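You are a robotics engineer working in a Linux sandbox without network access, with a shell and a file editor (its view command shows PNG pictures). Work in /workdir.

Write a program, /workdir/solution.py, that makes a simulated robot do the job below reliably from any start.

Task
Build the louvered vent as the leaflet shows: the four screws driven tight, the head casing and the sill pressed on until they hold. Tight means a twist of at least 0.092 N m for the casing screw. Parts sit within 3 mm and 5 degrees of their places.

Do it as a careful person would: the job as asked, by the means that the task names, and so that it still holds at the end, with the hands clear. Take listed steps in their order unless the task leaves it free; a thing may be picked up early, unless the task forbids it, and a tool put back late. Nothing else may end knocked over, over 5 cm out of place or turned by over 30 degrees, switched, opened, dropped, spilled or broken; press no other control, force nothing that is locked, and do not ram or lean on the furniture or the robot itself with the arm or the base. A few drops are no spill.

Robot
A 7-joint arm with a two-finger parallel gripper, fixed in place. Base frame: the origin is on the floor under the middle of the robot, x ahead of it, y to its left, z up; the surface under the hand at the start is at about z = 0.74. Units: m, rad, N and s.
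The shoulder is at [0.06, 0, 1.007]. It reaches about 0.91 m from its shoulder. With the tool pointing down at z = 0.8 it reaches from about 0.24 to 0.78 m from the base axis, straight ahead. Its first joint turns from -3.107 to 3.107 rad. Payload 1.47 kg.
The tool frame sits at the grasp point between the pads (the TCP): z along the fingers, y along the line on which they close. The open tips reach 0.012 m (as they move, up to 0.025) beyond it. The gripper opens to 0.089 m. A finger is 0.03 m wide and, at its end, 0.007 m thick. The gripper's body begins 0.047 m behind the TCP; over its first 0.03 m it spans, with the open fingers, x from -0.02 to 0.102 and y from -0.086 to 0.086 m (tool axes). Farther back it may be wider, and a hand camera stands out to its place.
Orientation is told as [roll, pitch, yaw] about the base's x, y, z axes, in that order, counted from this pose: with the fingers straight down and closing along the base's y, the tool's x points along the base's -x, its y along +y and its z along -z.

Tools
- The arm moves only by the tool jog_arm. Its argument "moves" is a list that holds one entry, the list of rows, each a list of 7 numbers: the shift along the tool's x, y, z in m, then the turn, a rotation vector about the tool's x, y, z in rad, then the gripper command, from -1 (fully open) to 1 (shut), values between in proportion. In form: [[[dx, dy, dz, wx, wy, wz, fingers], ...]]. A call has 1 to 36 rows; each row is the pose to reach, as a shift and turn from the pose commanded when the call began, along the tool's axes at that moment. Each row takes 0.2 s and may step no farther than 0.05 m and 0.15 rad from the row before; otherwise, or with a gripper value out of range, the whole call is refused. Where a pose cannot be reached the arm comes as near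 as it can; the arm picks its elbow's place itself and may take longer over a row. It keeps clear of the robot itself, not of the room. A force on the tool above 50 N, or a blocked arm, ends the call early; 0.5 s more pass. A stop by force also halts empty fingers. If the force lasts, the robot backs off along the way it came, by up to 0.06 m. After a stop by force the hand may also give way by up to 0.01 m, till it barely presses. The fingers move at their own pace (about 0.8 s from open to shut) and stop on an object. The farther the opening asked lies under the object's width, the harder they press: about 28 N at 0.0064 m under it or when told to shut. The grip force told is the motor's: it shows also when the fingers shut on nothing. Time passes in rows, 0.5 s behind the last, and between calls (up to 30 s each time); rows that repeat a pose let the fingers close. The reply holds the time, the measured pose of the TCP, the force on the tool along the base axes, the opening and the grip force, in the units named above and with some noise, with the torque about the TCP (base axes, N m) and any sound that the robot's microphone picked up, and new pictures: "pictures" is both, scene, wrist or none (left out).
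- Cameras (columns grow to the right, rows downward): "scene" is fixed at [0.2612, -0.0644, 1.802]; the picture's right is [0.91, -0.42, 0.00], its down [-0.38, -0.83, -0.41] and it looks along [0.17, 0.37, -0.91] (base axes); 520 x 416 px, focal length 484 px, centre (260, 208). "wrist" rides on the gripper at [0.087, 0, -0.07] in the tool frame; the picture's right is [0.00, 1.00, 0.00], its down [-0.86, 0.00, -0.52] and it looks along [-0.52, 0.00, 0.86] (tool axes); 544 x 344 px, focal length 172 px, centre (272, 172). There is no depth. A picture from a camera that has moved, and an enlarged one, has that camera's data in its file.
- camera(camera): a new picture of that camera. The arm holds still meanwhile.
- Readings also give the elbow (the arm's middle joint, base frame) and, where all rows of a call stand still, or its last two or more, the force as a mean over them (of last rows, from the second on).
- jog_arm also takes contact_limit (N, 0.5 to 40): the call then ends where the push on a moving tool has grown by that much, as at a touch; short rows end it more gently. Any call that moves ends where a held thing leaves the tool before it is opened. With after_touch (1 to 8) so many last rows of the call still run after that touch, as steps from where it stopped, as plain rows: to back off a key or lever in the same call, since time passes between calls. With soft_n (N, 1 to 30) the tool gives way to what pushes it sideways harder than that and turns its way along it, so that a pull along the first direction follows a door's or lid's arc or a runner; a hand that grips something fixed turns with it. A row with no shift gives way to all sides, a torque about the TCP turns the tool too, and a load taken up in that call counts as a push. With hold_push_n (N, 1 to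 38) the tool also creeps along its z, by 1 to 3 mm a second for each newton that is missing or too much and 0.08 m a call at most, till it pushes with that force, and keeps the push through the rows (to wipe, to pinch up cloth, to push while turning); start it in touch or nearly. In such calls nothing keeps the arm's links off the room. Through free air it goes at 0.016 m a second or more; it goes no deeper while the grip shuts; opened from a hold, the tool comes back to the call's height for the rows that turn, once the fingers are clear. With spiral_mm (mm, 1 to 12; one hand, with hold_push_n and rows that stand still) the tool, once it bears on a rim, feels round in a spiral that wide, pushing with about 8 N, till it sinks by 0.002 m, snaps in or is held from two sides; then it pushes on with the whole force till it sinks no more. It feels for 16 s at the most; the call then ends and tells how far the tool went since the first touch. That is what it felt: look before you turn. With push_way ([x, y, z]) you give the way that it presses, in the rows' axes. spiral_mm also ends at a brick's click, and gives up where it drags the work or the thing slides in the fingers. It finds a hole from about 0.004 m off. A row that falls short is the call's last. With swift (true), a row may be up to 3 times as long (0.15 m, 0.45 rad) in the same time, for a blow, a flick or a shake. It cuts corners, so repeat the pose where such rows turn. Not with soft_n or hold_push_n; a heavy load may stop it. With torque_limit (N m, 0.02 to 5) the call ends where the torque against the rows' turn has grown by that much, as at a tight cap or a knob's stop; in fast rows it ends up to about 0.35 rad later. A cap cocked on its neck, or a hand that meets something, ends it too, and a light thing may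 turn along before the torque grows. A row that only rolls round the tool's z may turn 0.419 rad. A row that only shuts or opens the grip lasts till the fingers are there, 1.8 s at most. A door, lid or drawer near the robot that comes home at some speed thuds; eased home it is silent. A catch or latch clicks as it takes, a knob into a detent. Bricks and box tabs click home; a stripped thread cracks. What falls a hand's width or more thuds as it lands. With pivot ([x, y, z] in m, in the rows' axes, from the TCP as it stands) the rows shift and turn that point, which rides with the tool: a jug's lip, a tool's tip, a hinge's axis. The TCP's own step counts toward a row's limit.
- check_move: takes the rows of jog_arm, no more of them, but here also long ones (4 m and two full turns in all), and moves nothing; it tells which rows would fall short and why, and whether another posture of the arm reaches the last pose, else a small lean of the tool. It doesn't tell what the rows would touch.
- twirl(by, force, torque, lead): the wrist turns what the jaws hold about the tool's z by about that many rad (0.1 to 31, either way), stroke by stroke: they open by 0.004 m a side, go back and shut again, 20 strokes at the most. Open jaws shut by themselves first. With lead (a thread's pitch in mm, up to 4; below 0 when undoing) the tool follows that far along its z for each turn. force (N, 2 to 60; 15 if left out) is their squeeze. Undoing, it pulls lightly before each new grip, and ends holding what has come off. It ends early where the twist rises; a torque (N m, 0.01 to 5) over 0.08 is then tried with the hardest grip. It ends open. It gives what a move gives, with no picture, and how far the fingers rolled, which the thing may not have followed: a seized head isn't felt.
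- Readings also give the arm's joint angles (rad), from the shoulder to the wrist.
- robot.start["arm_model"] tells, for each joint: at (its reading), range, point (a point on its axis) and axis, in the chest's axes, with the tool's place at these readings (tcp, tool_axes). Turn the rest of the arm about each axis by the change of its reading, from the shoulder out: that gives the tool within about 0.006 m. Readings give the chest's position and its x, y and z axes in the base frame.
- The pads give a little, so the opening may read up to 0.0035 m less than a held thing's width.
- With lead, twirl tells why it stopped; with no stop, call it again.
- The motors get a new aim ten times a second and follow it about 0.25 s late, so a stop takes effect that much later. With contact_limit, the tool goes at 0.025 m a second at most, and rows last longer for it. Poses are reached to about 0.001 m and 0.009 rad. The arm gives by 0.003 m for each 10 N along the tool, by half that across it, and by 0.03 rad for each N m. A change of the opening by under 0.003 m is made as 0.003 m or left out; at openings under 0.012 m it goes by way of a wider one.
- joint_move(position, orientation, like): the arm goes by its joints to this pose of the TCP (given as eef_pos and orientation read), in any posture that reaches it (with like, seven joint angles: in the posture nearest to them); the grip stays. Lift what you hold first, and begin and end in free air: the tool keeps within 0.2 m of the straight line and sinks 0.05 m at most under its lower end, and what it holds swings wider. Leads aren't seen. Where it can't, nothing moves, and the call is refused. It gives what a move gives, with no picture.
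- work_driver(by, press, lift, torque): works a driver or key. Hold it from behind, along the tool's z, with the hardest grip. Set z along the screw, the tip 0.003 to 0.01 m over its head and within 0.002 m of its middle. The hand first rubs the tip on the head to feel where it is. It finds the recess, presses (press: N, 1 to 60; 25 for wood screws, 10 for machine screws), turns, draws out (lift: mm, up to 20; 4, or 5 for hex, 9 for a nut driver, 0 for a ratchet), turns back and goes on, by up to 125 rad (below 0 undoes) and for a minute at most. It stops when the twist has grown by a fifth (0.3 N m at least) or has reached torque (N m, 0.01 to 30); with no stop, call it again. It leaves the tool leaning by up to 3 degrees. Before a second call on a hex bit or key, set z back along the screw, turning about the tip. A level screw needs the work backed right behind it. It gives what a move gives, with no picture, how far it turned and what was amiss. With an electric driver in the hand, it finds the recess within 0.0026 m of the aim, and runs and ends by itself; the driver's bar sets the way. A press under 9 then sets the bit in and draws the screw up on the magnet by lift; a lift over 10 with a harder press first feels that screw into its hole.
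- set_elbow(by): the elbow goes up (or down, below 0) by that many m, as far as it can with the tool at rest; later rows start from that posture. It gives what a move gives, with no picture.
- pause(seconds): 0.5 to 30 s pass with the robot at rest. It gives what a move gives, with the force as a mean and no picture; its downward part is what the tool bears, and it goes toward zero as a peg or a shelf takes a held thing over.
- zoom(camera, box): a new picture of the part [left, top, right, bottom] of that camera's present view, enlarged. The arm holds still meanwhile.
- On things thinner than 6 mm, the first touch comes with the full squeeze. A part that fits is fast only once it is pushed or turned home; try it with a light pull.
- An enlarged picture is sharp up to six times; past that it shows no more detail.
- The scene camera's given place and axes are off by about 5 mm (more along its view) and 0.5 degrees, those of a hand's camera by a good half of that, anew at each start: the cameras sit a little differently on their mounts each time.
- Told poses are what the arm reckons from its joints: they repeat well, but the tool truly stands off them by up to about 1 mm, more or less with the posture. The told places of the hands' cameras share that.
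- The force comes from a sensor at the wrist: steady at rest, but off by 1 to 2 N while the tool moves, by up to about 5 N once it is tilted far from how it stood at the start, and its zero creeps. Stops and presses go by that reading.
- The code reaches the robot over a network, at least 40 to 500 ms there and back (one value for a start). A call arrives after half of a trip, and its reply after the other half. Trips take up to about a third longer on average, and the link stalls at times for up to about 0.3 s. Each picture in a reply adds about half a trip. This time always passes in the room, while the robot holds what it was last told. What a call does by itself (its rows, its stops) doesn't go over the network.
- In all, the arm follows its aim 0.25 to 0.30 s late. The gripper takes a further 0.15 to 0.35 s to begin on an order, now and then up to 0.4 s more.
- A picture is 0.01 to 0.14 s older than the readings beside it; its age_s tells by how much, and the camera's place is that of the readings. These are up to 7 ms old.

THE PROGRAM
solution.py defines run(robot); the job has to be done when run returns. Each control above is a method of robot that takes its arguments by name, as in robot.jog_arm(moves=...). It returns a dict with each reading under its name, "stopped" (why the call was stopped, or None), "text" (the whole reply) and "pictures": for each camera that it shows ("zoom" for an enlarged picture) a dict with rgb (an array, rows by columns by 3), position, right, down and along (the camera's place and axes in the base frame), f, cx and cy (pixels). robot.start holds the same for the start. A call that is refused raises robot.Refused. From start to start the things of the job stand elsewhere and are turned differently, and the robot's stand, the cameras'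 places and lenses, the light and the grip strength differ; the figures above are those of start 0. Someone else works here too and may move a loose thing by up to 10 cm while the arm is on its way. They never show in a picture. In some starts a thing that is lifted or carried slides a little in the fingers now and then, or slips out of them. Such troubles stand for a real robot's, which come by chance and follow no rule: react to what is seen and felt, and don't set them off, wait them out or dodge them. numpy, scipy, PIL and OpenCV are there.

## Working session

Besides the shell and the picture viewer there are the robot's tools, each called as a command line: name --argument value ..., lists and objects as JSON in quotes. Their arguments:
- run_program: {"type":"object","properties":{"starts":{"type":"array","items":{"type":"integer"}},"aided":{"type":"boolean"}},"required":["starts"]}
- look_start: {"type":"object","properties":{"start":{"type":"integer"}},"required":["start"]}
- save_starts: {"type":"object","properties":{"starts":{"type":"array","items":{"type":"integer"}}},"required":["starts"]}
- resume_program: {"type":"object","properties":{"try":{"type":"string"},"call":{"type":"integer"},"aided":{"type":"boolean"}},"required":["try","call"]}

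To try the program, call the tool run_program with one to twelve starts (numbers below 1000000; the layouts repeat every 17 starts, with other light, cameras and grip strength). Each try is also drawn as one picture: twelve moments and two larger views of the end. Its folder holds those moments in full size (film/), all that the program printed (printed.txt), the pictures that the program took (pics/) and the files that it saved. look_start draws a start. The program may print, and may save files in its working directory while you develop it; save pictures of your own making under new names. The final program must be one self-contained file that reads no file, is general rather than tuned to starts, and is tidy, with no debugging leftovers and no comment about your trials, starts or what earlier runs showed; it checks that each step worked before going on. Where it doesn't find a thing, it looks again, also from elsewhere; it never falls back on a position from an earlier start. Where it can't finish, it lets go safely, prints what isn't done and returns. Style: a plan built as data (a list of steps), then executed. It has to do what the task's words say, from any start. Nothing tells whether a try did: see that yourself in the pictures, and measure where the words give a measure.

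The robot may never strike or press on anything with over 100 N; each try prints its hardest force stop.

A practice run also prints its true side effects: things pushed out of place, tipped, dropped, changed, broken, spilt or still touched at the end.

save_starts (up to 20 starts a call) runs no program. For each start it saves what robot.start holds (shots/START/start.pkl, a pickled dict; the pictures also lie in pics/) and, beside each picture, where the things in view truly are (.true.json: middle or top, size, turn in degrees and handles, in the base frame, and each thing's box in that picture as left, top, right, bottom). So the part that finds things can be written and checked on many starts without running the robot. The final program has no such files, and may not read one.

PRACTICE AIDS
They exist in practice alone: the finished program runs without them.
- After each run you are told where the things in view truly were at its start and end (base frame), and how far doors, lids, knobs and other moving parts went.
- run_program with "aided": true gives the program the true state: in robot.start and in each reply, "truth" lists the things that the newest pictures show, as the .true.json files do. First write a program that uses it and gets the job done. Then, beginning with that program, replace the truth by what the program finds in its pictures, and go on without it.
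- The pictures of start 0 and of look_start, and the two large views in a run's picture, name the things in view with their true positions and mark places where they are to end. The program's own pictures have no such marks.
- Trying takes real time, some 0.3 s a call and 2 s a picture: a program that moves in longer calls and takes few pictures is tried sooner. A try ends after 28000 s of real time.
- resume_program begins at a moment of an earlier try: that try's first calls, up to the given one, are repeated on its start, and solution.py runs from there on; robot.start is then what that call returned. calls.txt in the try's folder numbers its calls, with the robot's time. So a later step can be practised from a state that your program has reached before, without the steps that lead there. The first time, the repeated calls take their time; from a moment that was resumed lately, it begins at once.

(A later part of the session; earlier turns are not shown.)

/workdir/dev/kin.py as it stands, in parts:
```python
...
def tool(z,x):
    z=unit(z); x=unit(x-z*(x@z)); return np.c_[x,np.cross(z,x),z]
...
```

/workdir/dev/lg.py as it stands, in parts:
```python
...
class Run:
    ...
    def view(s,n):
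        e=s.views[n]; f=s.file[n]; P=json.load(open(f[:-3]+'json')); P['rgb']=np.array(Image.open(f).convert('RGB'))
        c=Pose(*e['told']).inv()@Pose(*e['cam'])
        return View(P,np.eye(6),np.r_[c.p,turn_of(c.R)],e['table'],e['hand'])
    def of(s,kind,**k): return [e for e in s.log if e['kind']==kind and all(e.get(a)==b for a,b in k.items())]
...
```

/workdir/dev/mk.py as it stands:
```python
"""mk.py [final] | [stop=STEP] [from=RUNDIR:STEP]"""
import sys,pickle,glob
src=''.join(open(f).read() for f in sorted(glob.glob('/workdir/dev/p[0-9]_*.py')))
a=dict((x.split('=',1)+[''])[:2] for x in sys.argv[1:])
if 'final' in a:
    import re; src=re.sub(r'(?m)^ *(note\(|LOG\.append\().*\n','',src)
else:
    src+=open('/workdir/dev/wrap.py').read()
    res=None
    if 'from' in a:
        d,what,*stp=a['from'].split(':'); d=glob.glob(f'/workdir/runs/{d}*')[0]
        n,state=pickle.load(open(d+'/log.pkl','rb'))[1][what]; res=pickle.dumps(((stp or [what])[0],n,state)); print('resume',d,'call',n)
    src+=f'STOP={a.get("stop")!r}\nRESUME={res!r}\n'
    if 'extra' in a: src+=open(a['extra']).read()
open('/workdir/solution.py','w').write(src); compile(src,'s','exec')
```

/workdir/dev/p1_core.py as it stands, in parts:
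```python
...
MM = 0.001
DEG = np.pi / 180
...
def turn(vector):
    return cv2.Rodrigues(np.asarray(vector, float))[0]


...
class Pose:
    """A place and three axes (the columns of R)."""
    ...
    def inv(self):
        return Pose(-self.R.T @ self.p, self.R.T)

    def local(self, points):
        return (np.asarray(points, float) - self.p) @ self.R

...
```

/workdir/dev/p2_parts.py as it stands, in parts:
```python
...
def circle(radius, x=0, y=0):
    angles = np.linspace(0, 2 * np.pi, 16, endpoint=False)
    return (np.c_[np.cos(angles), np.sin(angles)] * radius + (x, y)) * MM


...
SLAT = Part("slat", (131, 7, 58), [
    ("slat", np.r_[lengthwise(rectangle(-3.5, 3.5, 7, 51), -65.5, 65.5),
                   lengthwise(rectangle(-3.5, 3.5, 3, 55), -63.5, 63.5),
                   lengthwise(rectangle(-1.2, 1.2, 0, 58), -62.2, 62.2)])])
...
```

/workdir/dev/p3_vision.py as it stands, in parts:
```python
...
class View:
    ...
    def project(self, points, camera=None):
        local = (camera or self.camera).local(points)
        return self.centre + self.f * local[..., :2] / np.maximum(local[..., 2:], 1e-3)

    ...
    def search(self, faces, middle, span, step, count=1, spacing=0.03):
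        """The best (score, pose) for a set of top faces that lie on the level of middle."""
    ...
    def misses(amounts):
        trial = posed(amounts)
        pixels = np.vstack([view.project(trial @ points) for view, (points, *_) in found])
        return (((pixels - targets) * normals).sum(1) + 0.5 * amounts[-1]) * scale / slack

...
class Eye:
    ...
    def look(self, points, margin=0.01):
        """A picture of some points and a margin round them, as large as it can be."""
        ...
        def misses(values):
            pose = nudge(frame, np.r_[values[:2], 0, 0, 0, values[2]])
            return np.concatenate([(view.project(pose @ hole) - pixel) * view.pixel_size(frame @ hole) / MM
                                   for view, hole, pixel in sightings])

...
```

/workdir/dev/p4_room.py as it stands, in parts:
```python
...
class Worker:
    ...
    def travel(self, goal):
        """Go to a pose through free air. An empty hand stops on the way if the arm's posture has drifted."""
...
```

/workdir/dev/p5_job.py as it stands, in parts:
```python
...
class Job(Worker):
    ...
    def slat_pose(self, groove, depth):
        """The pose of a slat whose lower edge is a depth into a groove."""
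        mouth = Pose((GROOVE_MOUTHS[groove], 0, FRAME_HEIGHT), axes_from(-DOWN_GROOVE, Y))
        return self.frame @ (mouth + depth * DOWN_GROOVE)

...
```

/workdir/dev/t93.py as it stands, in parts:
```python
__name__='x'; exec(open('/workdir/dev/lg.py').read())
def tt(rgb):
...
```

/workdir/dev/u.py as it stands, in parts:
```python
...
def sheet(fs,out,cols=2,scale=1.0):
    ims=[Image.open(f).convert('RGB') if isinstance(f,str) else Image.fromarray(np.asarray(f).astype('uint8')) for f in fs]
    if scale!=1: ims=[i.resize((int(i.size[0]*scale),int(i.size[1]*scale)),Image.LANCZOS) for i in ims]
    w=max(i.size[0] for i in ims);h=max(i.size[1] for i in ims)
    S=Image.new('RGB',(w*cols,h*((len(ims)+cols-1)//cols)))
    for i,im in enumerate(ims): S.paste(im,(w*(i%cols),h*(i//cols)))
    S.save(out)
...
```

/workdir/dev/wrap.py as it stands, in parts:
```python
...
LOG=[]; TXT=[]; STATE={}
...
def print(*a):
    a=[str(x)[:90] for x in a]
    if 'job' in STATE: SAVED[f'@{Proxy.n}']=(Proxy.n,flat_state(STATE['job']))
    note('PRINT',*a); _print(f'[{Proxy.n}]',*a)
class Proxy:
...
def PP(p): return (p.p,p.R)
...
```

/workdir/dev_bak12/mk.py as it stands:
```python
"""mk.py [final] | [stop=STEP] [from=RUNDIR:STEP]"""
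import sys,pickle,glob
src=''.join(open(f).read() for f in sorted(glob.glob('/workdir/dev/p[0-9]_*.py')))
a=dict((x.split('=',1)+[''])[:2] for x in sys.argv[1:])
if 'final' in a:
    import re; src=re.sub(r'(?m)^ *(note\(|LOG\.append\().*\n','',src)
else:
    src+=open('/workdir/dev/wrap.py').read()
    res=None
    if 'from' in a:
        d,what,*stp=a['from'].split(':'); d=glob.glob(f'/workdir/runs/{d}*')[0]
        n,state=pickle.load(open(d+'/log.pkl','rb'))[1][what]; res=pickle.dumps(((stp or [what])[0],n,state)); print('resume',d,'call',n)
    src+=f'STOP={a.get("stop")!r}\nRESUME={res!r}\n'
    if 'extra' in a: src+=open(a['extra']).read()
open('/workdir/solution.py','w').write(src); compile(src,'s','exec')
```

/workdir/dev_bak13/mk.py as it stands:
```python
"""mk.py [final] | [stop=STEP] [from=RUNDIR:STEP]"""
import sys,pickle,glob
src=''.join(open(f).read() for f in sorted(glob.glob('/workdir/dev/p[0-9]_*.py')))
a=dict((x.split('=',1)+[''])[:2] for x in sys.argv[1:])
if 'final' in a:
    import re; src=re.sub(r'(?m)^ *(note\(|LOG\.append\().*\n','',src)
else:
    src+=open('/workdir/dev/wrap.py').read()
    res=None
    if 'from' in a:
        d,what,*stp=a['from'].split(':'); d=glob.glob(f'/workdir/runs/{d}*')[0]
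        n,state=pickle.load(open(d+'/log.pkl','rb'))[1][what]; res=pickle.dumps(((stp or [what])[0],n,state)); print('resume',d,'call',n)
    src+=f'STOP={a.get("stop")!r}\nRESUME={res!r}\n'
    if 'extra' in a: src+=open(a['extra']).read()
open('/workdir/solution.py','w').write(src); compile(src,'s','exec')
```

```bash
cd /workdir; for d in $(ls -d runs/*_start* | awk -F'[/_]' '$2>=80 && $2<=123'); do if grep -q "slat" $d/printed.txt 2>/dev/null; then echo "$d: $(grep -i slat $d/printed.txt | sed 's/^\[[0-9]*\] //' | cut -c1-45 | uniq -c | tr -s ' ' | tr '\n' ';' | cut -c1-260) => $(tail -1 $d/printed.txt | cut -c1-30)"; fi; done; ls -d runs/*_start* | awk -F'[/_]' '$2>=80 && $2<=123' | wc -l
```

```text
runs/083_start76:  1 slat 7: the slat cannot be put in as it is he; => [264] exit
runs/087_start101:  1 slat 4: the slat does not go into its grooves; => The vent is built.
runs/091_start111:  1 slat 5: the slat is not home in its grooves; 1 slat 5: the arm was stopped on its way: fell ; 1 slat 5: the part is caught where it lies; 1 slat 5: no way to take or shift the slat; 1 slat 5: the fingers missed the slat; 1 slat 5: the part is caught where i => Not done: slat 5, slat 6, slat
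runs/093_start111:  1 wrist {'name': 'louver slat', 'centre': [0.55; 1 scene {'name': 'louver slat', 'centre': [0.55; => scene {'name': 'louver slat', 
runs/094_start111:  1 wrist {'name': 'louver slat', 'centre': [0.55; 1 scene {'name': 'louver slat', 'centre': [0.55; => scene {'name': 'louver slat', 
runs/095_start111:  2 slat 5: the part is caught where it lies; 1 slat 5: no way to take or shift the slat; 2 slat 5: the part is caught where it lies; 1 slat 5: no way to take or shift the slat; 1 slat 5: the part is caught where it lies; => [381] exit
runs/096_start111:  1 slat 5: the part is caught where it lies; 1 slat 5: the fingers missed the slat; 1 slat 5: no way to take or shift the slat; 1 slat 5: the part is caught where it lies; => [277] exit
runs/097_start111:  1 slat 5: the slat does not go into its grooves; => [213] exit
runs/101_start132:  1 slat 7: the slat slipped out of the fingers; 1 slat 7: the arm was stopped on its way: fell ; => The vent is built.
runs/104_start142:  1 slat 8: the slat does not go into its grooves; 1 slat 8: the slat cannot be put in as it is he; => [650] The vent is built.
runs/104_start148:  1 slat 9: the slat is not home in its grooves; 7 slat 9: the slat does not come to lie where i; 1 Not done: slat 9, measure the frame once more; => [840] Not done: slat 9, measur
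runs/106_start142:  1 Not done: measure the frame, find the slats, ; => [347] Not done: measure the fr
runs/106_start148:  1 Not done: measure the frame, find the slats, ; => [363] Not done: measure the fr
runs/108_start158:  1 slat 9: the slat does not go into its grooves; 1 slat 9: the slat cannot be put in as it is he; 1 slat 9: the arm was stopped on its way: stopp; => [652] The vent is built.
runs/108_start162:  1 slat 6: the slat is not home in its grooves; 2 slat 6: the part is caught where it lies; 4 slat 6: the fingers missed the slat; => [868] The vent is built.
runs/109_start158:  2 {'name': 'louver slat', 'centre': [0.449, 0.4; => {'name': 'louver slat', 'centr
runs/110_start162:  2 {'name': 'louver slat', 'centre': [0.553, -0.; => {'name': 'louver slat', 'centr
runs/111_start148:  2 {'name': 'louver slat', 'centre': [0.555, 0.2; => {'name': 'louver slat', 'centr
runs/112_start148:  1 slat 8: the slat does not go into its grooves; 1 slat 8: the arm was stopped on its way: stopp; => [327] exit
runs/120_start178:  1 slat 1: the slat slipped out of the fingers; 1 slat 6: the slat does not go into its grooves; 1 slat 6: the slat slipped out of the fingers; => [690] The vent is built.
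runs/121_start191:  1 Not done: find the frame, find the drivers, m; => [33] Not done: find the frame,
runs/122_start205:  1 slat 7: the slat does not go into its grooves; 1 slat 7: the slat cannot be put in as it is he; 3 slat 7: the arm was stopped on its way: stopp; => [702] The vent is built.
runs/123_start209:  1 slat 4: the slat does not go into its grooves; => The vent is built.
runs/123_start216:  10 slat 8: no way to push the slat; 1 Not done: slat 8, slat 9, measure the frame o; => Not done: slat 8, slat 9, meas
205
```

```bash
cd /workdir; for x in "104_start142:8" "104_start148:9" "108_start158:9" "108_start162:6" "120_start178:6" "122_start205:7"; do d=${x%%:*}; k=${x##*:}; echo "#### $d"; sed -n "/== slat $k /,/PRINT/p" runs/$d/log.txt | grep "shut\|feel short\|PRINT" | cut -c1-90 | head -12; done; python3 - <<'EOF'
import glob,re,collections
c=collections.Counter(); misses=collections.Counter()
for f in glob.glob('/workdir/runs/12[012]_*/log.txt')+glob.glob('/workdir/runs/10[48]_*/log.txt'):
    t=open(f).read()
    for m in re.finditer(r'== slat (\d) .*?(?=\] == )',t,re.S):
        s=m.group(0); z=re.search(r'shut slat True \S+ tool z \[(.*?)\]',s)
        if z:
            v=[float(x) for x in z.group(1).split()]; c[(round(abs(v[0])/5)*5)]+=1
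            misses[len(re.findall(r"contact_limit': 4} stop",s.split('shut slat True')[1].split("'contact_limit': 6")[0]))]+=1
print(c,misses)
EOF
```

```text
#### 104_start142
[178]    feel short 0.2 tcp [-290.8 -148.6   66.9] q [ 1.7  0.4 -0.3  2.1  0.7  0.6  1.6]
[179]    shut slat True 6.8 tool z [-34.  -0. -94.]
[183]    feel short 11.3 tcp [173.   -8.2  90.7] q [ 0.8  0.7 -0.7  1.8  1.3  1.4  2. ]
[185]    feel short 15.9 tcp [175.6  -8.4  94.6] q [ 0.8  0.7 -0.6  1.8  1.3  1.4  2. ]
[187]    feel short 13.4 tcp [175.1  -9.7  91.5] q [ 0.8  0.7 -0.6  1.8  1.3  1.3  2. ]
[189]    feel short 19.4 tcp [178.8  -4.6  96.3] q [ 0.8  0.7 -0.6  1.8  1.3  1.4  2.1]
[191]    feel short 19.4 tcp [180.   -7.8  95.2] q [ 0.8  0.7 -0.6  1.8  1.3  1.4  2. ]
[193]    feel short 16.9 tcp [176.9 -11.9  94.8] q [ 0.8  0.6 -0.6  1.8  1.3  1.3  2. ]
[195]    feel short 19.0 tcp [178.5  -2.6  96.1] q [ 0.7  0.7 -0.6  1.8  1.3  1.3  2.1]
[196] PRINT slat 8: the slat does not go into its grooves
#### 104_start148
[280]    feel short -0.1 tcp [-305.6 -176.5   60.6] q [ 1.4  0.2  0.   2.3 -0.4  0.9 -0.6]
[281]    shut slat True 6.8 tool z [ 34.   1. -94.]
[286]    feel short 20.8 tcp [-47.1  -5.6  91.4] q [ 0.9  0.4 -0.6  2.1  1.3  1.2  2. ]
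[288]    feel short 22.6 tcp [-47.2  -7.4  94. ] q [ 0.9  0.4 -0.6  2.1  1.3  1.2  2. ]
[290]    feel short 24.2 tcp [-44.4  -9.8  93.5] q [ 0.9  0.4 -0.6  2.1  1.3  1.2  2. ]
[292]    feel short 0.8 tcp [-60.7  -4.3  76.7] q [ 0.9  0.4 -0.5  2.1  1.3  1.1  2. ]
[298]    feel short 1.8 tcp [-82.8   4.8  70.2] q [ 0.9  0.3 -0.3  2.2  1.1  0.6 -1. ]
[299] PRINT slat 9: the slat is not home in its grooves
#### 108_start158
[188]    feel short -0.4 tcp [-290.6 -178.    60.3] q [ 1.5  0.2 -0.2  2.4  0.8  0.5  1.4]
[189]    shut slat True 6.8 tool z [-34.  -0. -94.]
[193]    feel short 33.4 tcp [-38.4  -8.5 100. ] q [ 0.9  0.5 -0.5  2.   1.3  1.1  2.1]
[195]    feel short 29.1 tcp [-42.9  -8.3  98.4] q [ 0.9  0.5 -0.5  2.   1.3  1.1  2.1]
[197]    feel short 26.8 tcp [-43.6 -10.4  95.8] q [ 0.9  0.5 -0.5  2.   1.3  1.1  2.1]
[199]    feel short 23.9 tcp [-45.7  -6.   93.9] q [ 0.9  0.5 -0.5  2.   1.3  1.1  2.1]
[201]    feel short 23.0 tcp [-45.1  -7.9  92. ] q [ 0.9  0.5 -0.5  2.   1.3  1.1  2.1]
[203]    feel short 21.3 tcp [-47.2 -13.4  91.6] q [ 0.9  0.5 -0.4  2.   1.3  1.1  2.1]
[205]    feel short 16.2 tcp [-50.5  -2.9  87.7] q [ 0.9  0.5 -0.4  2.   1.3  1.1  2.1]
[206] PRINT slat 9: the slat does not go into its grooves
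#### 108_start162
[145]    feel short 0.0 tcp [-292.4  -92.6   60.7] q [-0.1  0.1  0.3  2.4  0.6  0.6  1.3]
[146]    shut slat True 6.8 tool z [-35.  -0. -94.]
[150]    feel short 31.0 tcp [123.3  -8.3  94.9] q [-0.7  0.7 -0.1  1.6  0.9  1.3  2. ]
[152]    feel short 26.0 tcp [119.4  -6.9  91.8] q [-0.7  0.7 -0.1  1.6  0.9  1.3  2. ]
[154]    feel short 24.4 tcp [118.8  -9.9  90.1] q [-0.7  0.7 -0.1  1.6  0.9  1.3  2. ]
[156]    feel short 16.8 tcp [113.6  -4.9  84.5] q [-0.7  0.7 -0.1  1.7  0.9  1.3  2. ]
[158]    feel short 15.7 tcp [113.4  -6.8  83.2] q [-0.7  0.7 -0.1  1.7  0.9  1.3  2. ]
[160]    feel short 17.8 tcp [113.9 -11.5  85.7] q [-0.7  0.7 -0.1  1.7  0.9  1.3  2. ]
[162]    feel short 8.8 tcp [107.4  -2.   79.4] q [-0.7  0.7 -0.1  1.7  0.9  1.3  2. ]
[169]    feel short -0.1 tcp [84.3  5.  68.3] q [-0.8  0.5  0.2  2.   0.7  0.7 -1. ]
[170] PRINT slat 6: the slat is not home in its grooves
#### 120_start178
[164]    feel short 0.4 tcp [-292.1  -92.4   61. ] q [ 0.8  0.6 -0.1  1.7  0.6  0.6  1.8]
[165]    shut slat True 6.8 tool z [-34.  -0. -94.]
[169]    feel short 39.5 tcp [130.4  -7.8 100.4] q [ 0.2  0.4 -0.5  2.1  1.4  1.   2.1]
[171]    feel short 36.6 tcp [127.5  -7.7  99.1] q [ 0.2  0.4 -0.5  2.1  1.4  1.   2.1]
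[173]    feel short 34.7 tcp [126.2  -9.8  97.7] q [ 0.2  0.4 -0.5  2.1  1.4  1.   2.1]
[175]    feel short 30.3 tcp [123.3  -4.2  94.5] q [ 0.2  0.4 -0.4  2.1  1.4  1.   2.1]
[177]    feel short 29.6 tcp [124.1  -6.5  92.7] q [ 0.2  0.4 -0.4  2.1  1.4  1.   2.1]
[178] PRINT slat 6: the slat does not go into its grooves
#### 122_start205
[161]    feel short -0.0 tcp [-291.7 -120.    60.6] q [ 1.7  0.5 -0.3  1.9  0.7  0.6  1.7]
[162]    shut slat True 6.8 tool z [-34.  -0. -94.]
[166]    feel short 35.4 tcp [154.6  -7.8  97.8] q [ 0.9  0.6 -0.6  1.9  1.3  1.2  2.1]
[168]    feel short 33.5 tcp [152.5  -8.1  97.2] q [ 0.9  0.6 -0.6  1.9  1.3  1.2  2.1]
[170]    feel short 33.2 tcp [153.2  -9.9  96.2] q [ 0.9  0.6 -0.6  1.9  1.3  1.2  2.1]
[172]    feel short 32.0 tcp [152.4  -4.3  95.2] q [ 0.9  0.6 -0.6  1.9  1.3  1.2  2.1]
[174]    feel short 30.1 tcp [151.7  -7.3  93.2] q [ 0.9  0.6 -0.6  1.9  1.3  1.2  2.1]
[175] PRINT slat 7: the slat does not go into its grooves
Counter({35: 430, 15: 66, 20: 29, 65: 3, 50: 2}) Counter({0: 470, 2: 25, 1: 23, 3: 6, 7: 3, 5: 2, 4: 1})
```

```bash
cd /workdir/dev; cat lg.py; cat > x_edge.py <<'EOF'
import random
RNG=np.random.default_rng(int(time.time()*1000)%100000)
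_gs=Job.grip_slat
def gs(s,pose,grip):
    k=RNG.random()
    d=np.zeros(3) if k<0.3 else np.array([RNG.uniform(-4,4),RNG.uniform(0,19),RNG.normal()*(2 if k<0.7 else 6)])
    pin=Pose((0,0,0.045+d[1]*MM/2))
    P=pin@Pose((d[0]*MM,0,d[1]*MM),turn(Y*d[2]*DEG))@pin.inv()
    hand=P@grip.hand
    r=_gs(s,pose,grip._replace(hand=hand,held=hand))
    if r: s.true_hold=s.hold; s.hold=s.hold@P; s.pert=d
    return r
Job.grip_slat=gs
_ins=Job.insert_slat
def ins(s):
    groove,depth=s.target
    s.travel(s.slat_pose(groove,-0.045)@s.hold.inv())
    pose=s.arm.tool@s.hold
    side=np.sign(pose.local((s.arm.tool@s.eye.mount).p)[0])
    pts=pose@(np.array([(65*side,0,0),(65*side,0,58),(65*side,0,-20),(65*side,0,38),(22*side,0,58)])*MM)
    ns=[s.eye.look(pts,0.006).n,s.eye.look(pts[:4],0.006).n]
    LOG.append(dict(kind='edge',ns=ns,tool=PP(s.arm.tool),hold=PP(s.hold),true=PP(s.true_hold),pert=s.pert,truth=Proxy.truth,groove=groove,gap=s.arm.gap,frame=PP(s.frame)))
    s.hold=s.true_hold
    return _ins(s)
Job.insert_slat=ins
def AIDED(): return False
EOF
python3 mk.py "stop=measure the frame once more" extra=x_edge.py
```

```text
import sys,glob,json,pickle,time; sys.path.insert(0,'/workdir/dev')
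from u import *
for f in sorted(glob.glob('/workdir/dev/p[0-9]_*.py')): exec(open(f).read())
np.set_printoptions(precision=1,suppress=True,linewidth=200)
PARTS={v.name:v for v in list(globals().values()) if isinstance(v,Part)}
class Run:
    def __init__(s,name):
        s.d=sorted(glob.glob(f'/workdir/runs/{name}*'),key=len)[0]; s.log,s.saved=pickle.load(open(s.d+'/log.pkl','rb'))
        fs=sorted([f for f in glob.glob(s.d+'/pics/*.png') if not f.split('/')[-1].startswith('000')],key=lambda f:int(f.split('/')[-1].split('_')[0]))
        vs=[e for e in s.log if e['kind']=='view']; s.file=dict(zip([e['n'] for e in vs],fs[len(fs)-len(vs):])); s.views={e['n']:e for e in vs}
    def view(s,n):
        e=s.views[n]; f=s.file[n]; P=json.load(open(f[:-3]+'json')); P['rgb']=np.array(Image.open(f).convert('RGB'))
        c=Pose(*e['told']).inv()@Pose(*e['cam'])
        return View(P,np.eye(6),np.r_[c.p,turn_of(c.R)],e['table'],e['hand'])
    def of(s,kind,**k): return [e for e in s.log if e['kind']==kind and all(e.get(a)==b for a,b in k.items())]
    def truth(s,n,name): return [t for t in s.views[n]['truth'] or [] if name in t['name']]
    def pic(s,n):
        v=s.view(n); im=v.rgb.copy()
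        for e in s.log:
            if e['n']!=n: continue
            if e['kind']=='fit':
                draw(v,PARTS[e['part']],Pose(*e['out']),im); cv2.putText(im,'%.2f'%e['share'],(4,34),0,0.5,(255,255,0),1)
            if e['kind']=='hole' and e['pixel'] is not None: cv2.drawMarker(im,tuple(np.int32(e['pixel']+0.5)),(255,0,255),0,7)
            if e['kind']=='search':
                for a,p in e['found']:
                    q=np.int32(v.project(Pose(*p)@(e['faces'][0][1]*MM*Z))); cv2.circle(im,tuple(q),9,(255,0,255),1); cv2.putText(im,'%.2f'%a,tuple(q+8),0,0.4,(255,255,0),1)
        cv2.putText(im,f"{n} {s.views[n]['step']}",(4,16),0,0.5,(255,255,0),1)
        return im
def draw(v,part,pose,im=None,col=(255,0,255)):
    im=v.rgb.copy() if im is None else im
    for m,p,n in v._outline(part,pose):
        for q in v.project(pose@p): cv2.circle(im,(int(round(q[0])),int(round(q[1]))),0,col,-1)
    return im
if __name__=='__main__' and len(sys.argv)>2:
    import os
    ims=[]
    for a in sys.argv[2:]:
        if '_' in a: r=Run(a)
        elif '-' in a: lo,hi=map(int,a.split('-')); ims+=[r.pic(n) for n in r.views if lo<=n<=hi]
        else: ims.append(r.pic(int(a)))
    sheet(ims,'/workdir/pics/a.png',int(sys.argv[1]),float(os.environ.get('S',1)))
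def unflat(o):
    if isinstance(o,list): return [unflat(v) for v in o]
    if isinstance(o,tuple):
        if o[0]=='#part': return globals()[o[1]]
        if o[0]=='#robot': return None
        if o[0]=='#dd': return defaultdict(list,{unflat(k):unflat(v) for k,v in o[1]})
        if o[0]=='#dict': return {unflat(k):unflat(v) for k,v in o[1]}
        if o[0]=='#tuple': return tuple(unflat(v) for v in o[1])
        x=object.__new__(globals()[o[1]]); x.__dict__.update({k:unflat(v) for k,v in o[2].items()}); return x
    return o
def state(run,step):
    j=unflat(Run(run).saved[step][1]); j.eye.arm=j.arm; return j
def why(j,pose,gap,skip=()):
    q=j.arm.model.posture(pose)
    if q is None: return 'unreachable'
    pts,rad=j._spheres(pose,q,gap); names=[n for n in j.room.things if not n.startswith(tuple(skip))]
    c={n:j.room.clearance(pts,rad,[m for m in j.room.things if not n.startswith(m)]) for n in names}
    n=min(c,key=c.get); return f'ease {j.arm.model.ease(q):.2f} {n} {c[n]*1000:.0f} q {q}'
```

run_program --starts '[142,148,158,162,178,191,205,216]' --aided true

```text
start 142: the program ran to its end; ended at 399 s after 228 calls; force stops 0; side effects: none; picture: runs/130_start142/film.png
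truly, at the start (base frame, m): louver slat middle [0.091, 0.515, 0.774], turned 45.0 degrees; louver slat middle [0.11, 0.535, 0.774], turned 45.0 degrees; louver slat middle [0.13, 0.554, 0.774], turned 45.0 degrees; louver slat middle [0.15, 0.574, 0.774], turned 45.0 degrees; louver slat middle [0.17, 0.594, 0.774], turned 45.0 degrees; louver slat middle [0.19, 0.614, 0.774], turned 45.0 degrees; louver slat middle [0.209, 0.634, 0.774], turned 45.0 degrees; louver slat middle [0.229, 0.653, 0.774], turned 45.0 degrees; louver slat middle [0.249, 0.673, 0.774], turned 45.0 degrees; side casing middle [0.197, 0.334, 0.746], turned -47.0 degrees; side casing middle [0.365, 0.277, 0.746], turned -50.0 degrees; head casing middle [0.54, 0.151, 0.755], turned -43.0 degrees; dark sill middle [0.56, 0.09, 0.753], turned -46.0 degrees; vent frame middle [0.428, 0.428, 0.769], turned -45.0 degrees
truly, at the end (base frame, m): louver slat middle [0.348, 0.508, 0.767], turned -45.0 degrees; louver slat middle [0.506, 0.348, 0.767], turned -45.0 degrees; louver slat middle [0.486, 0.368, 0.767], turned -45.0 degrees; louver slat middle [0.467, 0.388, 0.767], turned -45.0 degrees; louver slat middle [0.447, 0.408, 0.767], turned -45.0 degrees; louver slat middle [0.427, 0.428, 0.767], turned -45.0 degrees; louver slat middle [0.407, 0.448, 0.767], turned -45.0 degrees; louver slat middle [0.387, 0.468, 0.767], turned -45.0 degrees; louver slat middle [0.368, 0.488, 0.767], turned -45.0 degrees; side casing middle [0.197, 0.334, 0.746], turned -47.0 degrees; side casing middle [0.365, 0.277, 0.746], turned -50.0 degrees; head casing middle [0.54, 0.151, 0.755], turned -43.0 degrees; dark sill middle [0.56, 0.09, 0.753], turned -46.0 degrees; vent frame middle [0.427, 0.428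, 0.769], turned -45.0 degrees; vent leaflet middle [0.576, 0.615, 0.873], turned -35.0 degrees; electric cross screwdriver middle [0.707, 0.299, 0.899], turned -24.0 degrees
truly, parts that move: way bar (green end pushed in: it drives in; red: o slides from -5 (shut) to 5 (open) mm: 5 at the start, 5 to 5 on the way, 5 at the end
[228] exit

start 148: the program ran to its end; ended at 489 s after 260 calls; force stops 0; side effects: none; picture: runs/130_start148/film.png
truly, at the start (base frame, m): louver slat middle [0.161, 0.373, 0.774], turned 45.0 degrees; louver slat middle [0.181, 0.393, 0.774], turned 45.0 degrees; louver slat middle [0.201, 0.413, 0.774], turned 45.0 degrees; louver slat middle [0.221, 0.433, 0.774], turned 45.0 degrees; louver slat middle [0.241, 0.452, 0.774], turned 45.0 degrees; louver slat middle [0.26, 0.472, 0.774], turned 45.0 degrees; louver slat middle [0.28, 0.492, 0.774], turned 45.0 degrees; louver slat middle [0.3, 0.512, 0.774], turned 45.0 degrees; louver slat middle [0.32, 0.532, 0.774], turned 45.0 degrees; side casing middle [0.302, 0.157, 0.746], turned -45.0 degrees; side casing middle [0.439, 0.146, 0.746], turned -42.0 degrees; head casing middle [0.587, -0.011, 0.755], turned -49.0 degrees; dark sill middle [0.643, -0.035, 0.753], turned -45.0 degrees
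truly, at the end (base frame, m): louver slat middle [0.419, 0.367, 0.767], turned 135.0 degrees; louver slat middle [0.578, 0.208, 0.767], turned -45.0 degrees; louver slat middle [0.558, 0.228, 0.767], turned -45.0 degrees; louver slat middle [0.538, 0.247, 0.767], turned -45.0 degrees; louver slat middle [0.518, 0.267, 0.767], turned -45.0 degrees; louver slat middle [0.499, 0.288, 0.767], turned -45.0 degrees; louver slat middle [0.478, 0.307, 0.767], turned -45.0 degrees; louver slat middle [0.459, 0.327, 0.767], turned -45.0 degrees; louver slat middle [0.439, 0.347, 0.767], turned -45.0 degrees; side casing middle [0.302, 0.157, 0.746], turned -45.0 degrees; side casing middle [0.439, 0.146, 0.746], turned -42.0 degrees; head casing middle [0.587, -0.011, 0.755], turned -49.0 degrees; dark sill middle [0.643, -0.035, 0.753], turned -45.0 degrees; vent frame middle [0.499, 0.287, 0.769], turned -45.0 degrees; vent leaflet middle [0.659, 0.44, 0.873], turned -42.0 degrees; electric cross screwdriver middle [0.7, 0.144, 0.899], turned -37.0 degrees
truly, parts that move: way bar (green end pushed in: it drives in; red: o slides from -5 (shut) to 5 (open) mm: 5 at the start, 5 to 5 on the way, 5 at the end
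[260] exit

start 158: the program ran to its end; ended at 484 s after 227 calls; force stops 0; side effects: none; picture: runs/130_start158/film.png
truly, at the start (base frame, m): louver slat middle [0.161, 0.444, 0.774], turned 45.0 degrees; louver slat middle [0.181, 0.464, 0.774], turned 45.0 degrees; louver slat middle [0.201, 0.484, 0.774], turned 45.0 degrees; louver slat middle [0.221, 0.503, 0.774], turned 45.0 degrees; louver slat middle [0.241, 0.523, 0.774], turned 45.0 degrees; louver slat middle [0.26, 0.543, 0.774], turned 45.0 degrees; louver slat middle [0.28, 0.563, 0.774], turned 45.0 degrees; louver slat middle [0.3, 0.583, 0.774], turned 45.0 degrees; louver slat middle [0.32, 0.602, 0.774], turned 45.0 degrees; side casing middle [0.328, 0.215, 0.746], turned -47.0 degrees; side casing middle [0.345, 0.295, 0.746], turned -48.0 degrees; head casing middle [0.591, 0.105, 0.755], turned -45.0 degrees; dark sill middle [0.695, 0.054, 0.753], turned -45.0 degrees; vent frame middle [0.499, 0.357, 0.769], turned -45.0 degrees
truly, at the end (base frame, m): louver slat middle [0.418, 0.437, 0.767], turned -45.0 degrees; louver slat middle [0.577, 0.279, 0.767], turned -45.0 degrees; louver slat middle [0.558, 0.298, 0.767], turned -45.0 degrees; louver slat middle [0.537, 0.318, 0.767], turned -45.0 degrees; louver slat middle [0.517, 0.337, 0.767], turned -45.0 degrees; louver slat middle [0.498, 0.357, 0.767], turned -45.0 degrees; louver slat middle [0.478, 0.377, 0.767], turned -45.0 degrees; louver slat middle [0.459, 0.397, 0.767], turned -45.0 degrees; louver slat middle [0.438, 0.417, 0.767], turned -45.0 degrees; side casing middle [0.328, 0.215, 0.746], turned -47.0 degrees; side casing middle [0.345, 0.295, 0.746], turned -48.0 degrees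; head casing middle [0.591, 0.105, 0.755], turned -45.0 degrees; dark sill middle [0.695, 0.054, 0.753], turned -45.0 degrees; vent frame middle [0.498, 0.357, 0.769], turned -45.0 degrees; vent leaflet middle [0.619, 0.549, 0.873], turned -41.0 degrees; electric cross screwdriver middle [0.783, 0.246, 0.899], turned -47.0 degrees
truly, parts that move: way bar (green end pushed in: it drives in; red: o slides from -5 (shut) to 5 (open) mm: 5 at the start, 5 to 5 on the way, 5 at the end
[227] exit

start 162: the program ran to its end; ended at 439 s after 243 calls; force stops 0; side effects: none; picture: runs/130_start162/film.png
truly, at the start (base frame, m): louver slat middle [0.378, 0.15, 0.774], turned 0.0 degrees; louver slat middle [0.406, 0.15, 0.774], turned 0.0 degrees; louver slat middle [0.434, 0.15, 0.774], turned 0.0 degrees; louver slat middle [0.462, 0.15, 0.774], turned 0.0 degrees; louver slat middle [0.49, 0.15, 0.774], turned 0.0 degrees; louver slat middle [0.518, 0.15, 0.774], turned 0.0 degrees; louver slat middle [0.546, 0.15, 0.774], turned 0.0 degrees; louver slat middle [0.574, 0.15, 0.774], turned 0.0 degrees; louver slat middle [0.602, 0.15, 0.774], turned 0.0 degrees; side casing middle [0.346, -0.115, 0.746], turned -91.0 degrees; side casing middle [0.409, -0.129, 0.746], turned -87.0 degrees; head casing middle [0.43, -0.404, 0.755], turned -90.0 degrees; dark sill middle [0.402, -0.501, 0.753], turned 92.0 degrees; casing screw middle [0.521, -0.606, 0.743], turned -66.0 degrees; casing screw middle [0.549, -0.46, 0.743], turned -164.0 degrees; casing screw middle [0.348, -0.312, 0.743], turned -171.0 degrees
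truly, at the end (base frame, m): louver slat middle [0.554, -0.037, 0.767], turned 90.0 degrees; louver slat middle [0.555, -0.261, 0.767], turned 90.0 degrees; louver slat middle [0.555, -0.233, 0.767], turned -90.0 degrees; louver slat middle [0.555, -0.205, 0.767], turned -90.0 degrees; louver slat middle [0.555, -0.177, 0.767], turned -90.0 degrees; louver slat middle [0.554, -0.149, 0.767], turned -90.0 degrees; louver slat middle [0.555, -0.121, 0.767], turned -90.0 degrees; louver slat middle [0.554, -0.093, 0.767], turned -90.0 degrees; louver slat middle [0.555, -0.065, 0.767], turned -90.0 degrees; side casing middle [0.346, -0.115, 0.746], turned -91.0 degrees; side casing middle [0.409, -0.129, 0.746], turned -87.0 degrees; head casing middle [0.43, -0.404, 0.755], turned -90.0 degrees; dark sill middle [0.402, -0.501, 0.753], turned 92.0 degrees; casing screw middle [0.521, -0.606, 0.743], turned -66.0 degrees; casing screw middle [0.549, -0.46, 0.743], turned -164.0 degrees; casing screw middle [0.348, -0.312, 0.743], turned -171.0 degrees
[243] exit

start 178: the program ran to its end; ended at 433 s after 234 calls; force stops 0; side effects: none; picture: runs/130_start178/film.png
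truly, at the start (base frame, m): louver slat middle [0.428, 0.45, 0.774], turned 0.0 degrees; louver slat middle [0.456, 0.45, 0.774], turned 0.0 degrees; louver slat middle [0.484, 0.45, 0.774], turned 0.0 degrees; louver slat middle [0.512, 0.45, 0.774], turned 0.0 degrees; louver slat middle [0.54, 0.45, 0.774], turned 0.0 degrees; louver slat middle [0.568, 0.45, 0.774], turned 0.0 degrees; louver slat middle [0.596, 0.45, 0.774], turned 0.0 degrees; louver slat middle [0.624, 0.45, 0.774], turned 0.0 degrees; louver slat middle [0.652, 0.45, 0.774], turned 0.0 degrees; side casing middle [0.366, 0.27, 0.746], turned 92.0 degrees; side casing middle [0.45, 0.17, 0.746], turned -99.0 degrees; head casing middle [0.515, -0.089, 0.755], turned -100.0 degrees; dark sill middle [0.381, -0.256, 0.753], turned 11.0 degrees; casing screw middle [0.461, -0.223, 0.743], turned 162.0 degrees; casing screw middle [0.411, -0.003, 0.743], turned 147.0 degrees; casing screw middle [0.656, -0.347, 0.743], turned 16.0 degrees
truly, at the end (base frame, m): louver slat middle [0.605, 0.263, 0.767], turned -90.0 degrees; louver slat middle [0.606, 0.039, 0.767], turned -90.0 degrees; louver slat middle [0.606, 0.067, 0.767], turned -90.0 degrees; louver slat middle [0.606, 0.095, 0.767], turned -90.0 degrees; louver slat middle [0.605, 0.123, 0.767], turned -90.0 degrees; louver slat middle [0.606, 0.151, 0.767], turned -90.0 degrees; louver slat middle [0.605, 0.179, 0.767], turned -90.0 degrees; louver slat middle [0.606, 0.207, 0.767], turned -90.0 degrees; louver slat middle [0.606, 0.235, 0.767], turned -90.0 degrees; side casing middle [0.366, 0.27, 0.746], turned 92.0 degrees; side casing middle [0.45, 0.17, 0.746], turned -99.0 degrees; head casing middle [0.515, -0.089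, 0.755], turned -100.0 degrees; dark sill middle [0.381, -0.256, 0.753], turned 11.0 degrees; vent frame middle [0.606, 0.151, 0.769], turned -90.0 degrees; vent leaflet middle [0.885, 0.19, 0.873], turned -83.0 degrees; electric cross screwdriver middle [0.762, -0.164, 0.899], turned -117.0 degrees
truly, parts that move: way bar (green end pushed in: it drives in; red: o slides from -5 (shut) to 5 (open) mm: 5 at the start, 5 to 5 on the way, 5 at the end
[234] exit

start 191: the program ran to its end; ended at 415 s after 238 calls; force stops 0; side effects: none; picture: runs/130_start191/film.png
truly, at the start (base frame, m): louver slat middle [0.126, 0.409, 0.774], turned 45.0 degrees; louver slat middle [0.146, 0.429, 0.774], turned 45.0 degrees; louver slat middle [0.165, 0.448, 0.774], turned 45.0 degrees; louver slat middle [0.185, 0.468, 0.774], turned 45.0 degrees; louver slat middle [0.205, 0.488, 0.774], turned 45.0 degrees; louver slat middle [0.225, 0.508, 0.774], turned 45.0 degrees; louver slat middle [0.245, 0.528, 0.774], turned 45.0 degrees; louver slat middle [0.264, 0.547, 0.774], turned 45.0 degrees; louver slat middle [0.284, 0.567, 0.774], turned 45.0 degrees; side casing middle [0.31, 0.173, 0.746], turned -39.0 degrees; side casing middle [0.379, 0.218, 0.746], turned -45.0 degrees; head casing middle [0.54, 0.049, 0.755], turned 116.0 degrees; dark sill middle [0.633, -0.005, 0.753], turned -37.0 degrees
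truly, at the end (base frame, m): louver slat middle [0.384, 0.402, 0.767], turned 135.0 degrees; louver slat middle [0.542, 0.243, 0.767], turned -45.0 degrees; louver slat middle [0.522, 0.263, 0.767], turned -45.0 degrees; louver slat middle [0.503, 0.283, 0.767], turned -45.0 degrees; louver slat middle [0.482, 0.302, 0.767], turned -45.0 degrees; louver slat middle [0.463, 0.322, 0.767], turned -45.0 degrees; louver slat middle [0.443, 0.342, 0.767], turned -45.0 degrees; louver slat middle [0.423, 0.362, 0.767], turned -45.0 degrees; louver slat middle [0.403, 0.382, 0.767], turned -45.0 degrees; side casing middle [0.31, 0.173, 0.746], turned -39.0 degrees; side casing middle [0.379, 0.218, 0.746], turned -45.0 degrees; head casing middle [0.54, 0.049, 0.755], turned 116.0 degrees; dark sill middle [0.633, -0.005, 0.753], turned -37.0 degrees; vent frame middle [0.463, 0.322, 0.769], turned -45.0 degrees; vent leaflet middle [0.574, 0.589, 0.873], turned -35.0 degrees; electric cross screwdriver middle [0.676, 0.179, 0.899], turned -44.0 degrees
truly, parts that move: way bar (green end pushed in: it drives in; red: o slides from -5 (shut) to 5 (open) mm: 5 at the start, 5 to 5 on the way, 5 at the end
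[238] exit

start 205: the program ran to its end; ended at 3224 s after 1254 calls; force stops 0; side effects: none; picture: runs/130_start205/film.png
truly, at the start (base frame, m): louver slat middle [0.055, 0.55, 0.774], turned 45.0 degrees; louver slat middle [0.075, 0.57, 0.774], turned 45.0 degrees; louver slat middle [0.095, 0.59, 0.774], turned 45.0 degrees; louver slat middle [0.115, 0.61, 0.774], turned 45.0 degrees; louver slat middle [0.134, 0.629, 0.774], turned 45.0 degrees; louver slat middle [0.154, 0.649, 0.774], turned 45.0 degrees; louver slat middle [0.174, 0.669, 0.774], turned 45.0 degrees; louver slat middle [0.194, 0.689, 0.774], turned 45.0 degrees; louver slat middle [0.214, 0.708, 0.774], turned 45.0 degrees; side casing middle [0.229, 0.303, 0.746], turned -43.0 degrees; side casing middle [0.344, 0.324, 0.746], turned 136.0 degrees; head casing middle [0.478, 0.186, 0.755], turned -44.0 degrees; dark sill middle [0.77, 0.156, 0.753], turned -14.0 degrees; casing screw middle [0.53, 0.166, 0.743], turned -175.0 degrees; casing screw middle [0.351, 0.155, 0.743], turned -99.0 degrees; electric cross screwdriver middle [0.613, 0.307, 0.899], turned -24.0 degrees
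truly, at the end (base frame, m): louver slat middle [0.055, 0.55, 0.774], turned 45.0 degrees; louver slat middle [0.075, 0.57, 0.774], turned 45.0 degrees; louver slat middle [0.098, 0.594, 0.769], turned 45.0 degrees; louver slat middle [0.431, 0.424, 0.767], turned -45.0 degrees; louver slat middle [0.411, 0.443, 0.767], turned -45.0 degrees; louver slat middle [0.392, 0.463, 0.767], turned -45.0 degrees; louver slat middle [0.372, 0.484, 0.767], turned -45.0 degrees; louver slat middle [0.352, 0.503, 0.767], turned -45.0 degrees; louver slat middle [0.332, 0.523, 0.767], turned -45.0 degrees; side casing middle [0.229, 0.303, 0.746], turned -43.0 degrees; side casing middle [0.344, 0.324, 0.746], turned 136.0 degrees; head casing middle [0.478, 0.186, 0.755], turned -44.0 degrees; dark sill middle [0.77, 0.156, 0.753], turned -14.0 degrees; vent frame middle [0.392, 0.463, 0.769], turned -45.0 degrees
truly, parts that move: way bar (green end pushed in: it drives in; red: o slides from -5 (shut) to 5 (open) mm: 5 at the start, 5 to 5 on the way, 5 at the end
[180] slat 7: the slat slipped out of the fingers
[201] slat 7: the fingers missed the slat
[223] slat 7: the fingers missed the slat
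[331] slat 7: the slat does not come to lie where it can be taken
[480] slat 7: the slat does not come to lie where it can be taken
[626] slat 7: the slat does not come to lie where it can be taken
[775] slat 7: the slat does not come to lie where it can be taken
[927] slat 7: the slat does not come to lie where it can be taken
[1073] slat 7: the slat does not come to lie where it can be taken
[1226] slat 7: the slat does not come to lie where it can be taken
[1228] Not done: slat 7, slat 8, slat 9, measure the frame once more, far side casing, check the far side c

start 216: the program ran to its end; ended at 477 s after 242 calls; force stops 0; side effects: none; picture: runs/130_start216/film.png
truly, at the start (base frame, m): louver slat middle [0.161, 0.373, 0.774], turned 45.0 degrees; louver slat middle [0.181, 0.393, 0.774], turned 45.0 degrees; louver slat middle [0.201, 0.413, 0.774], turned 45.0 degrees; louver slat middle [0.221, 0.433, 0.774], turned 45.0 degrees; louver slat middle [0.241, 0.452, 0.774], turned 45.0 degrees; louver slat middle [0.26, 0.472, 0.774], turned 45.0 degrees; louver slat middle [0.28, 0.492, 0.774], turned 45.0 degrees; louver slat middle [0.3, 0.512, 0.774], turned 45.0 degrees; louver slat middle [0.32, 0.532, 0.774], turned 45.0 degrees; side casing middle [0.302, 0.157, 0.746], turned -45.0 degrees; side casing middle [0.439, 0.146, 0.746], turned -42.0 degrees; head casing middle [0.587, -0.011, 0.755], turned -49.0 degrees; dark sill middle [0.643, -0.035, 0.753], turned -45.0 degrees
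truly, at the end (base frame, m): louver slat middle [0.418, 0.366, 0.767], turned 135.0 degrees; louver slat middle [0.577, 0.207, 0.767], turned 135.0 degrees; louver slat middle [0.557, 0.227, 0.767], turned -45.0 degrees; louver slat middle [0.537, 0.247, 0.767], turned -45.0 degrees; louver slat middle [0.517, 0.267, 0.767], turned -45.0 degrees; louver slat middle [0.498, 0.286, 0.767], turned -45.0 degrees; louver slat middle [0.478, 0.306, 0.767], turned -45.0 degrees; louver slat middle [0.459, 0.327, 0.767], turned -45.0 degrees; louver slat middle [0.439, 0.346, 0.767], turned -45.0 degrees; side casing middle [0.302, 0.157, 0.746], turned -45.0 degrees; side casing middle [0.439, 0.146, 0.746], turned -42.0 degrees; head casing middle [0.587, -0.011, 0.755], turned -49.0 degrees; dark sill middle [0.643, -0.035, 0.753], turned -45.0 degrees; vent frame middle [0.498, 0.286, 0.769], turned -45.0 degrees; vent leaflet middle [0.659, 0.44, 0.873], turned -42.0 degrees; electric cross screwdriver middle [0.701, 0.148, 0.899], turned -44.0 degrees
truly, parts that move: way bar (green end pushed in: it drives in; red: o slides from -5 (shut) to 5 (open) mm: 5 at the start, 5 to 5 on the way, 5 at the end
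[242] exit
```

```bash
cd /workdir/dev; cat > t_edge0.py <<'EOF'
__name__='x'; exec(open('/workdir/dev/lg.py').read())
D=[]
for d in sorted(glob.glob('/workdir/runs/130_*')):
    r=Run(d.split('/')[-1])
    for e in r.of('edge'):
        e['views']=[r.view(n) for n in e['ns']]; e['run']=d[-3:]; D.append(e)
print(len(D))
ims=[]
for e in D[::3][:24]:
    v=e['views'][0]; im=v.rgb.copy(); pose=Pose(*e['tool'])@Pose(*e['true'])
    cv2.putText(im,f"{e['run']} g{e['groove']} {e['pert']}",(176,14),0,0.4,(255,255,0),1)
    for q in v.project(pose@SLAT.corners): cv2.circle(im,(int(round(q[0])),int(round(q[1]))),1,(0,255,255),-1)
    ims.append(im[:,172:372])
sheet(ims,'/workdir/pics/a.png',8,1)
print([ (round(e['views'][0].f),round(e['views'][1].f)) for e in D[::3]])
print([ np.round((Pose(*e['tool'])@Pose(*e['hold'])).local(e['views'][0].camera.p)*1000) for e in D[::4]])
EOF
python3 t_edge0.py
```

```text
69
[(354, 464), (356, 463), (356, 468), (337, 437), (335, 434), (337, 438), (361, 480), (357, 472), (357, 469), (399, 674), (356, 463), (355, 461), (335, 426), (337, 430), (335, 427), (393, 654), (346, 444), (348, 446), (343, 440), (348, 452), (357, 463), (355, 459), (356, 459)]
[array([-115.,   -2.,   93.]), array([-115.,   -2.,   93.]), array([-103.,   -2.,  112.]), array([-111.,    1.,   89.]), array([-112.,    2.,   96.]), array([-115.,    1.,   93.]), array([-115.,    1.,   94.]), array([-115.,    0.,   93.]), array([-115.,    0.,   92.]), array([-112.,    4.,   86.]), array([-112.,    3.,   88.]), array([-101.,    4.,  106.]), array([-114.,    1.,   90.]), array([-114.,    1.,   96.]), array([-113.,    2.,   90.]), array([-116.,    2.,   92.]), array([-117.,    2.,   92.]), array([-117.,    2.,   91.])]
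```

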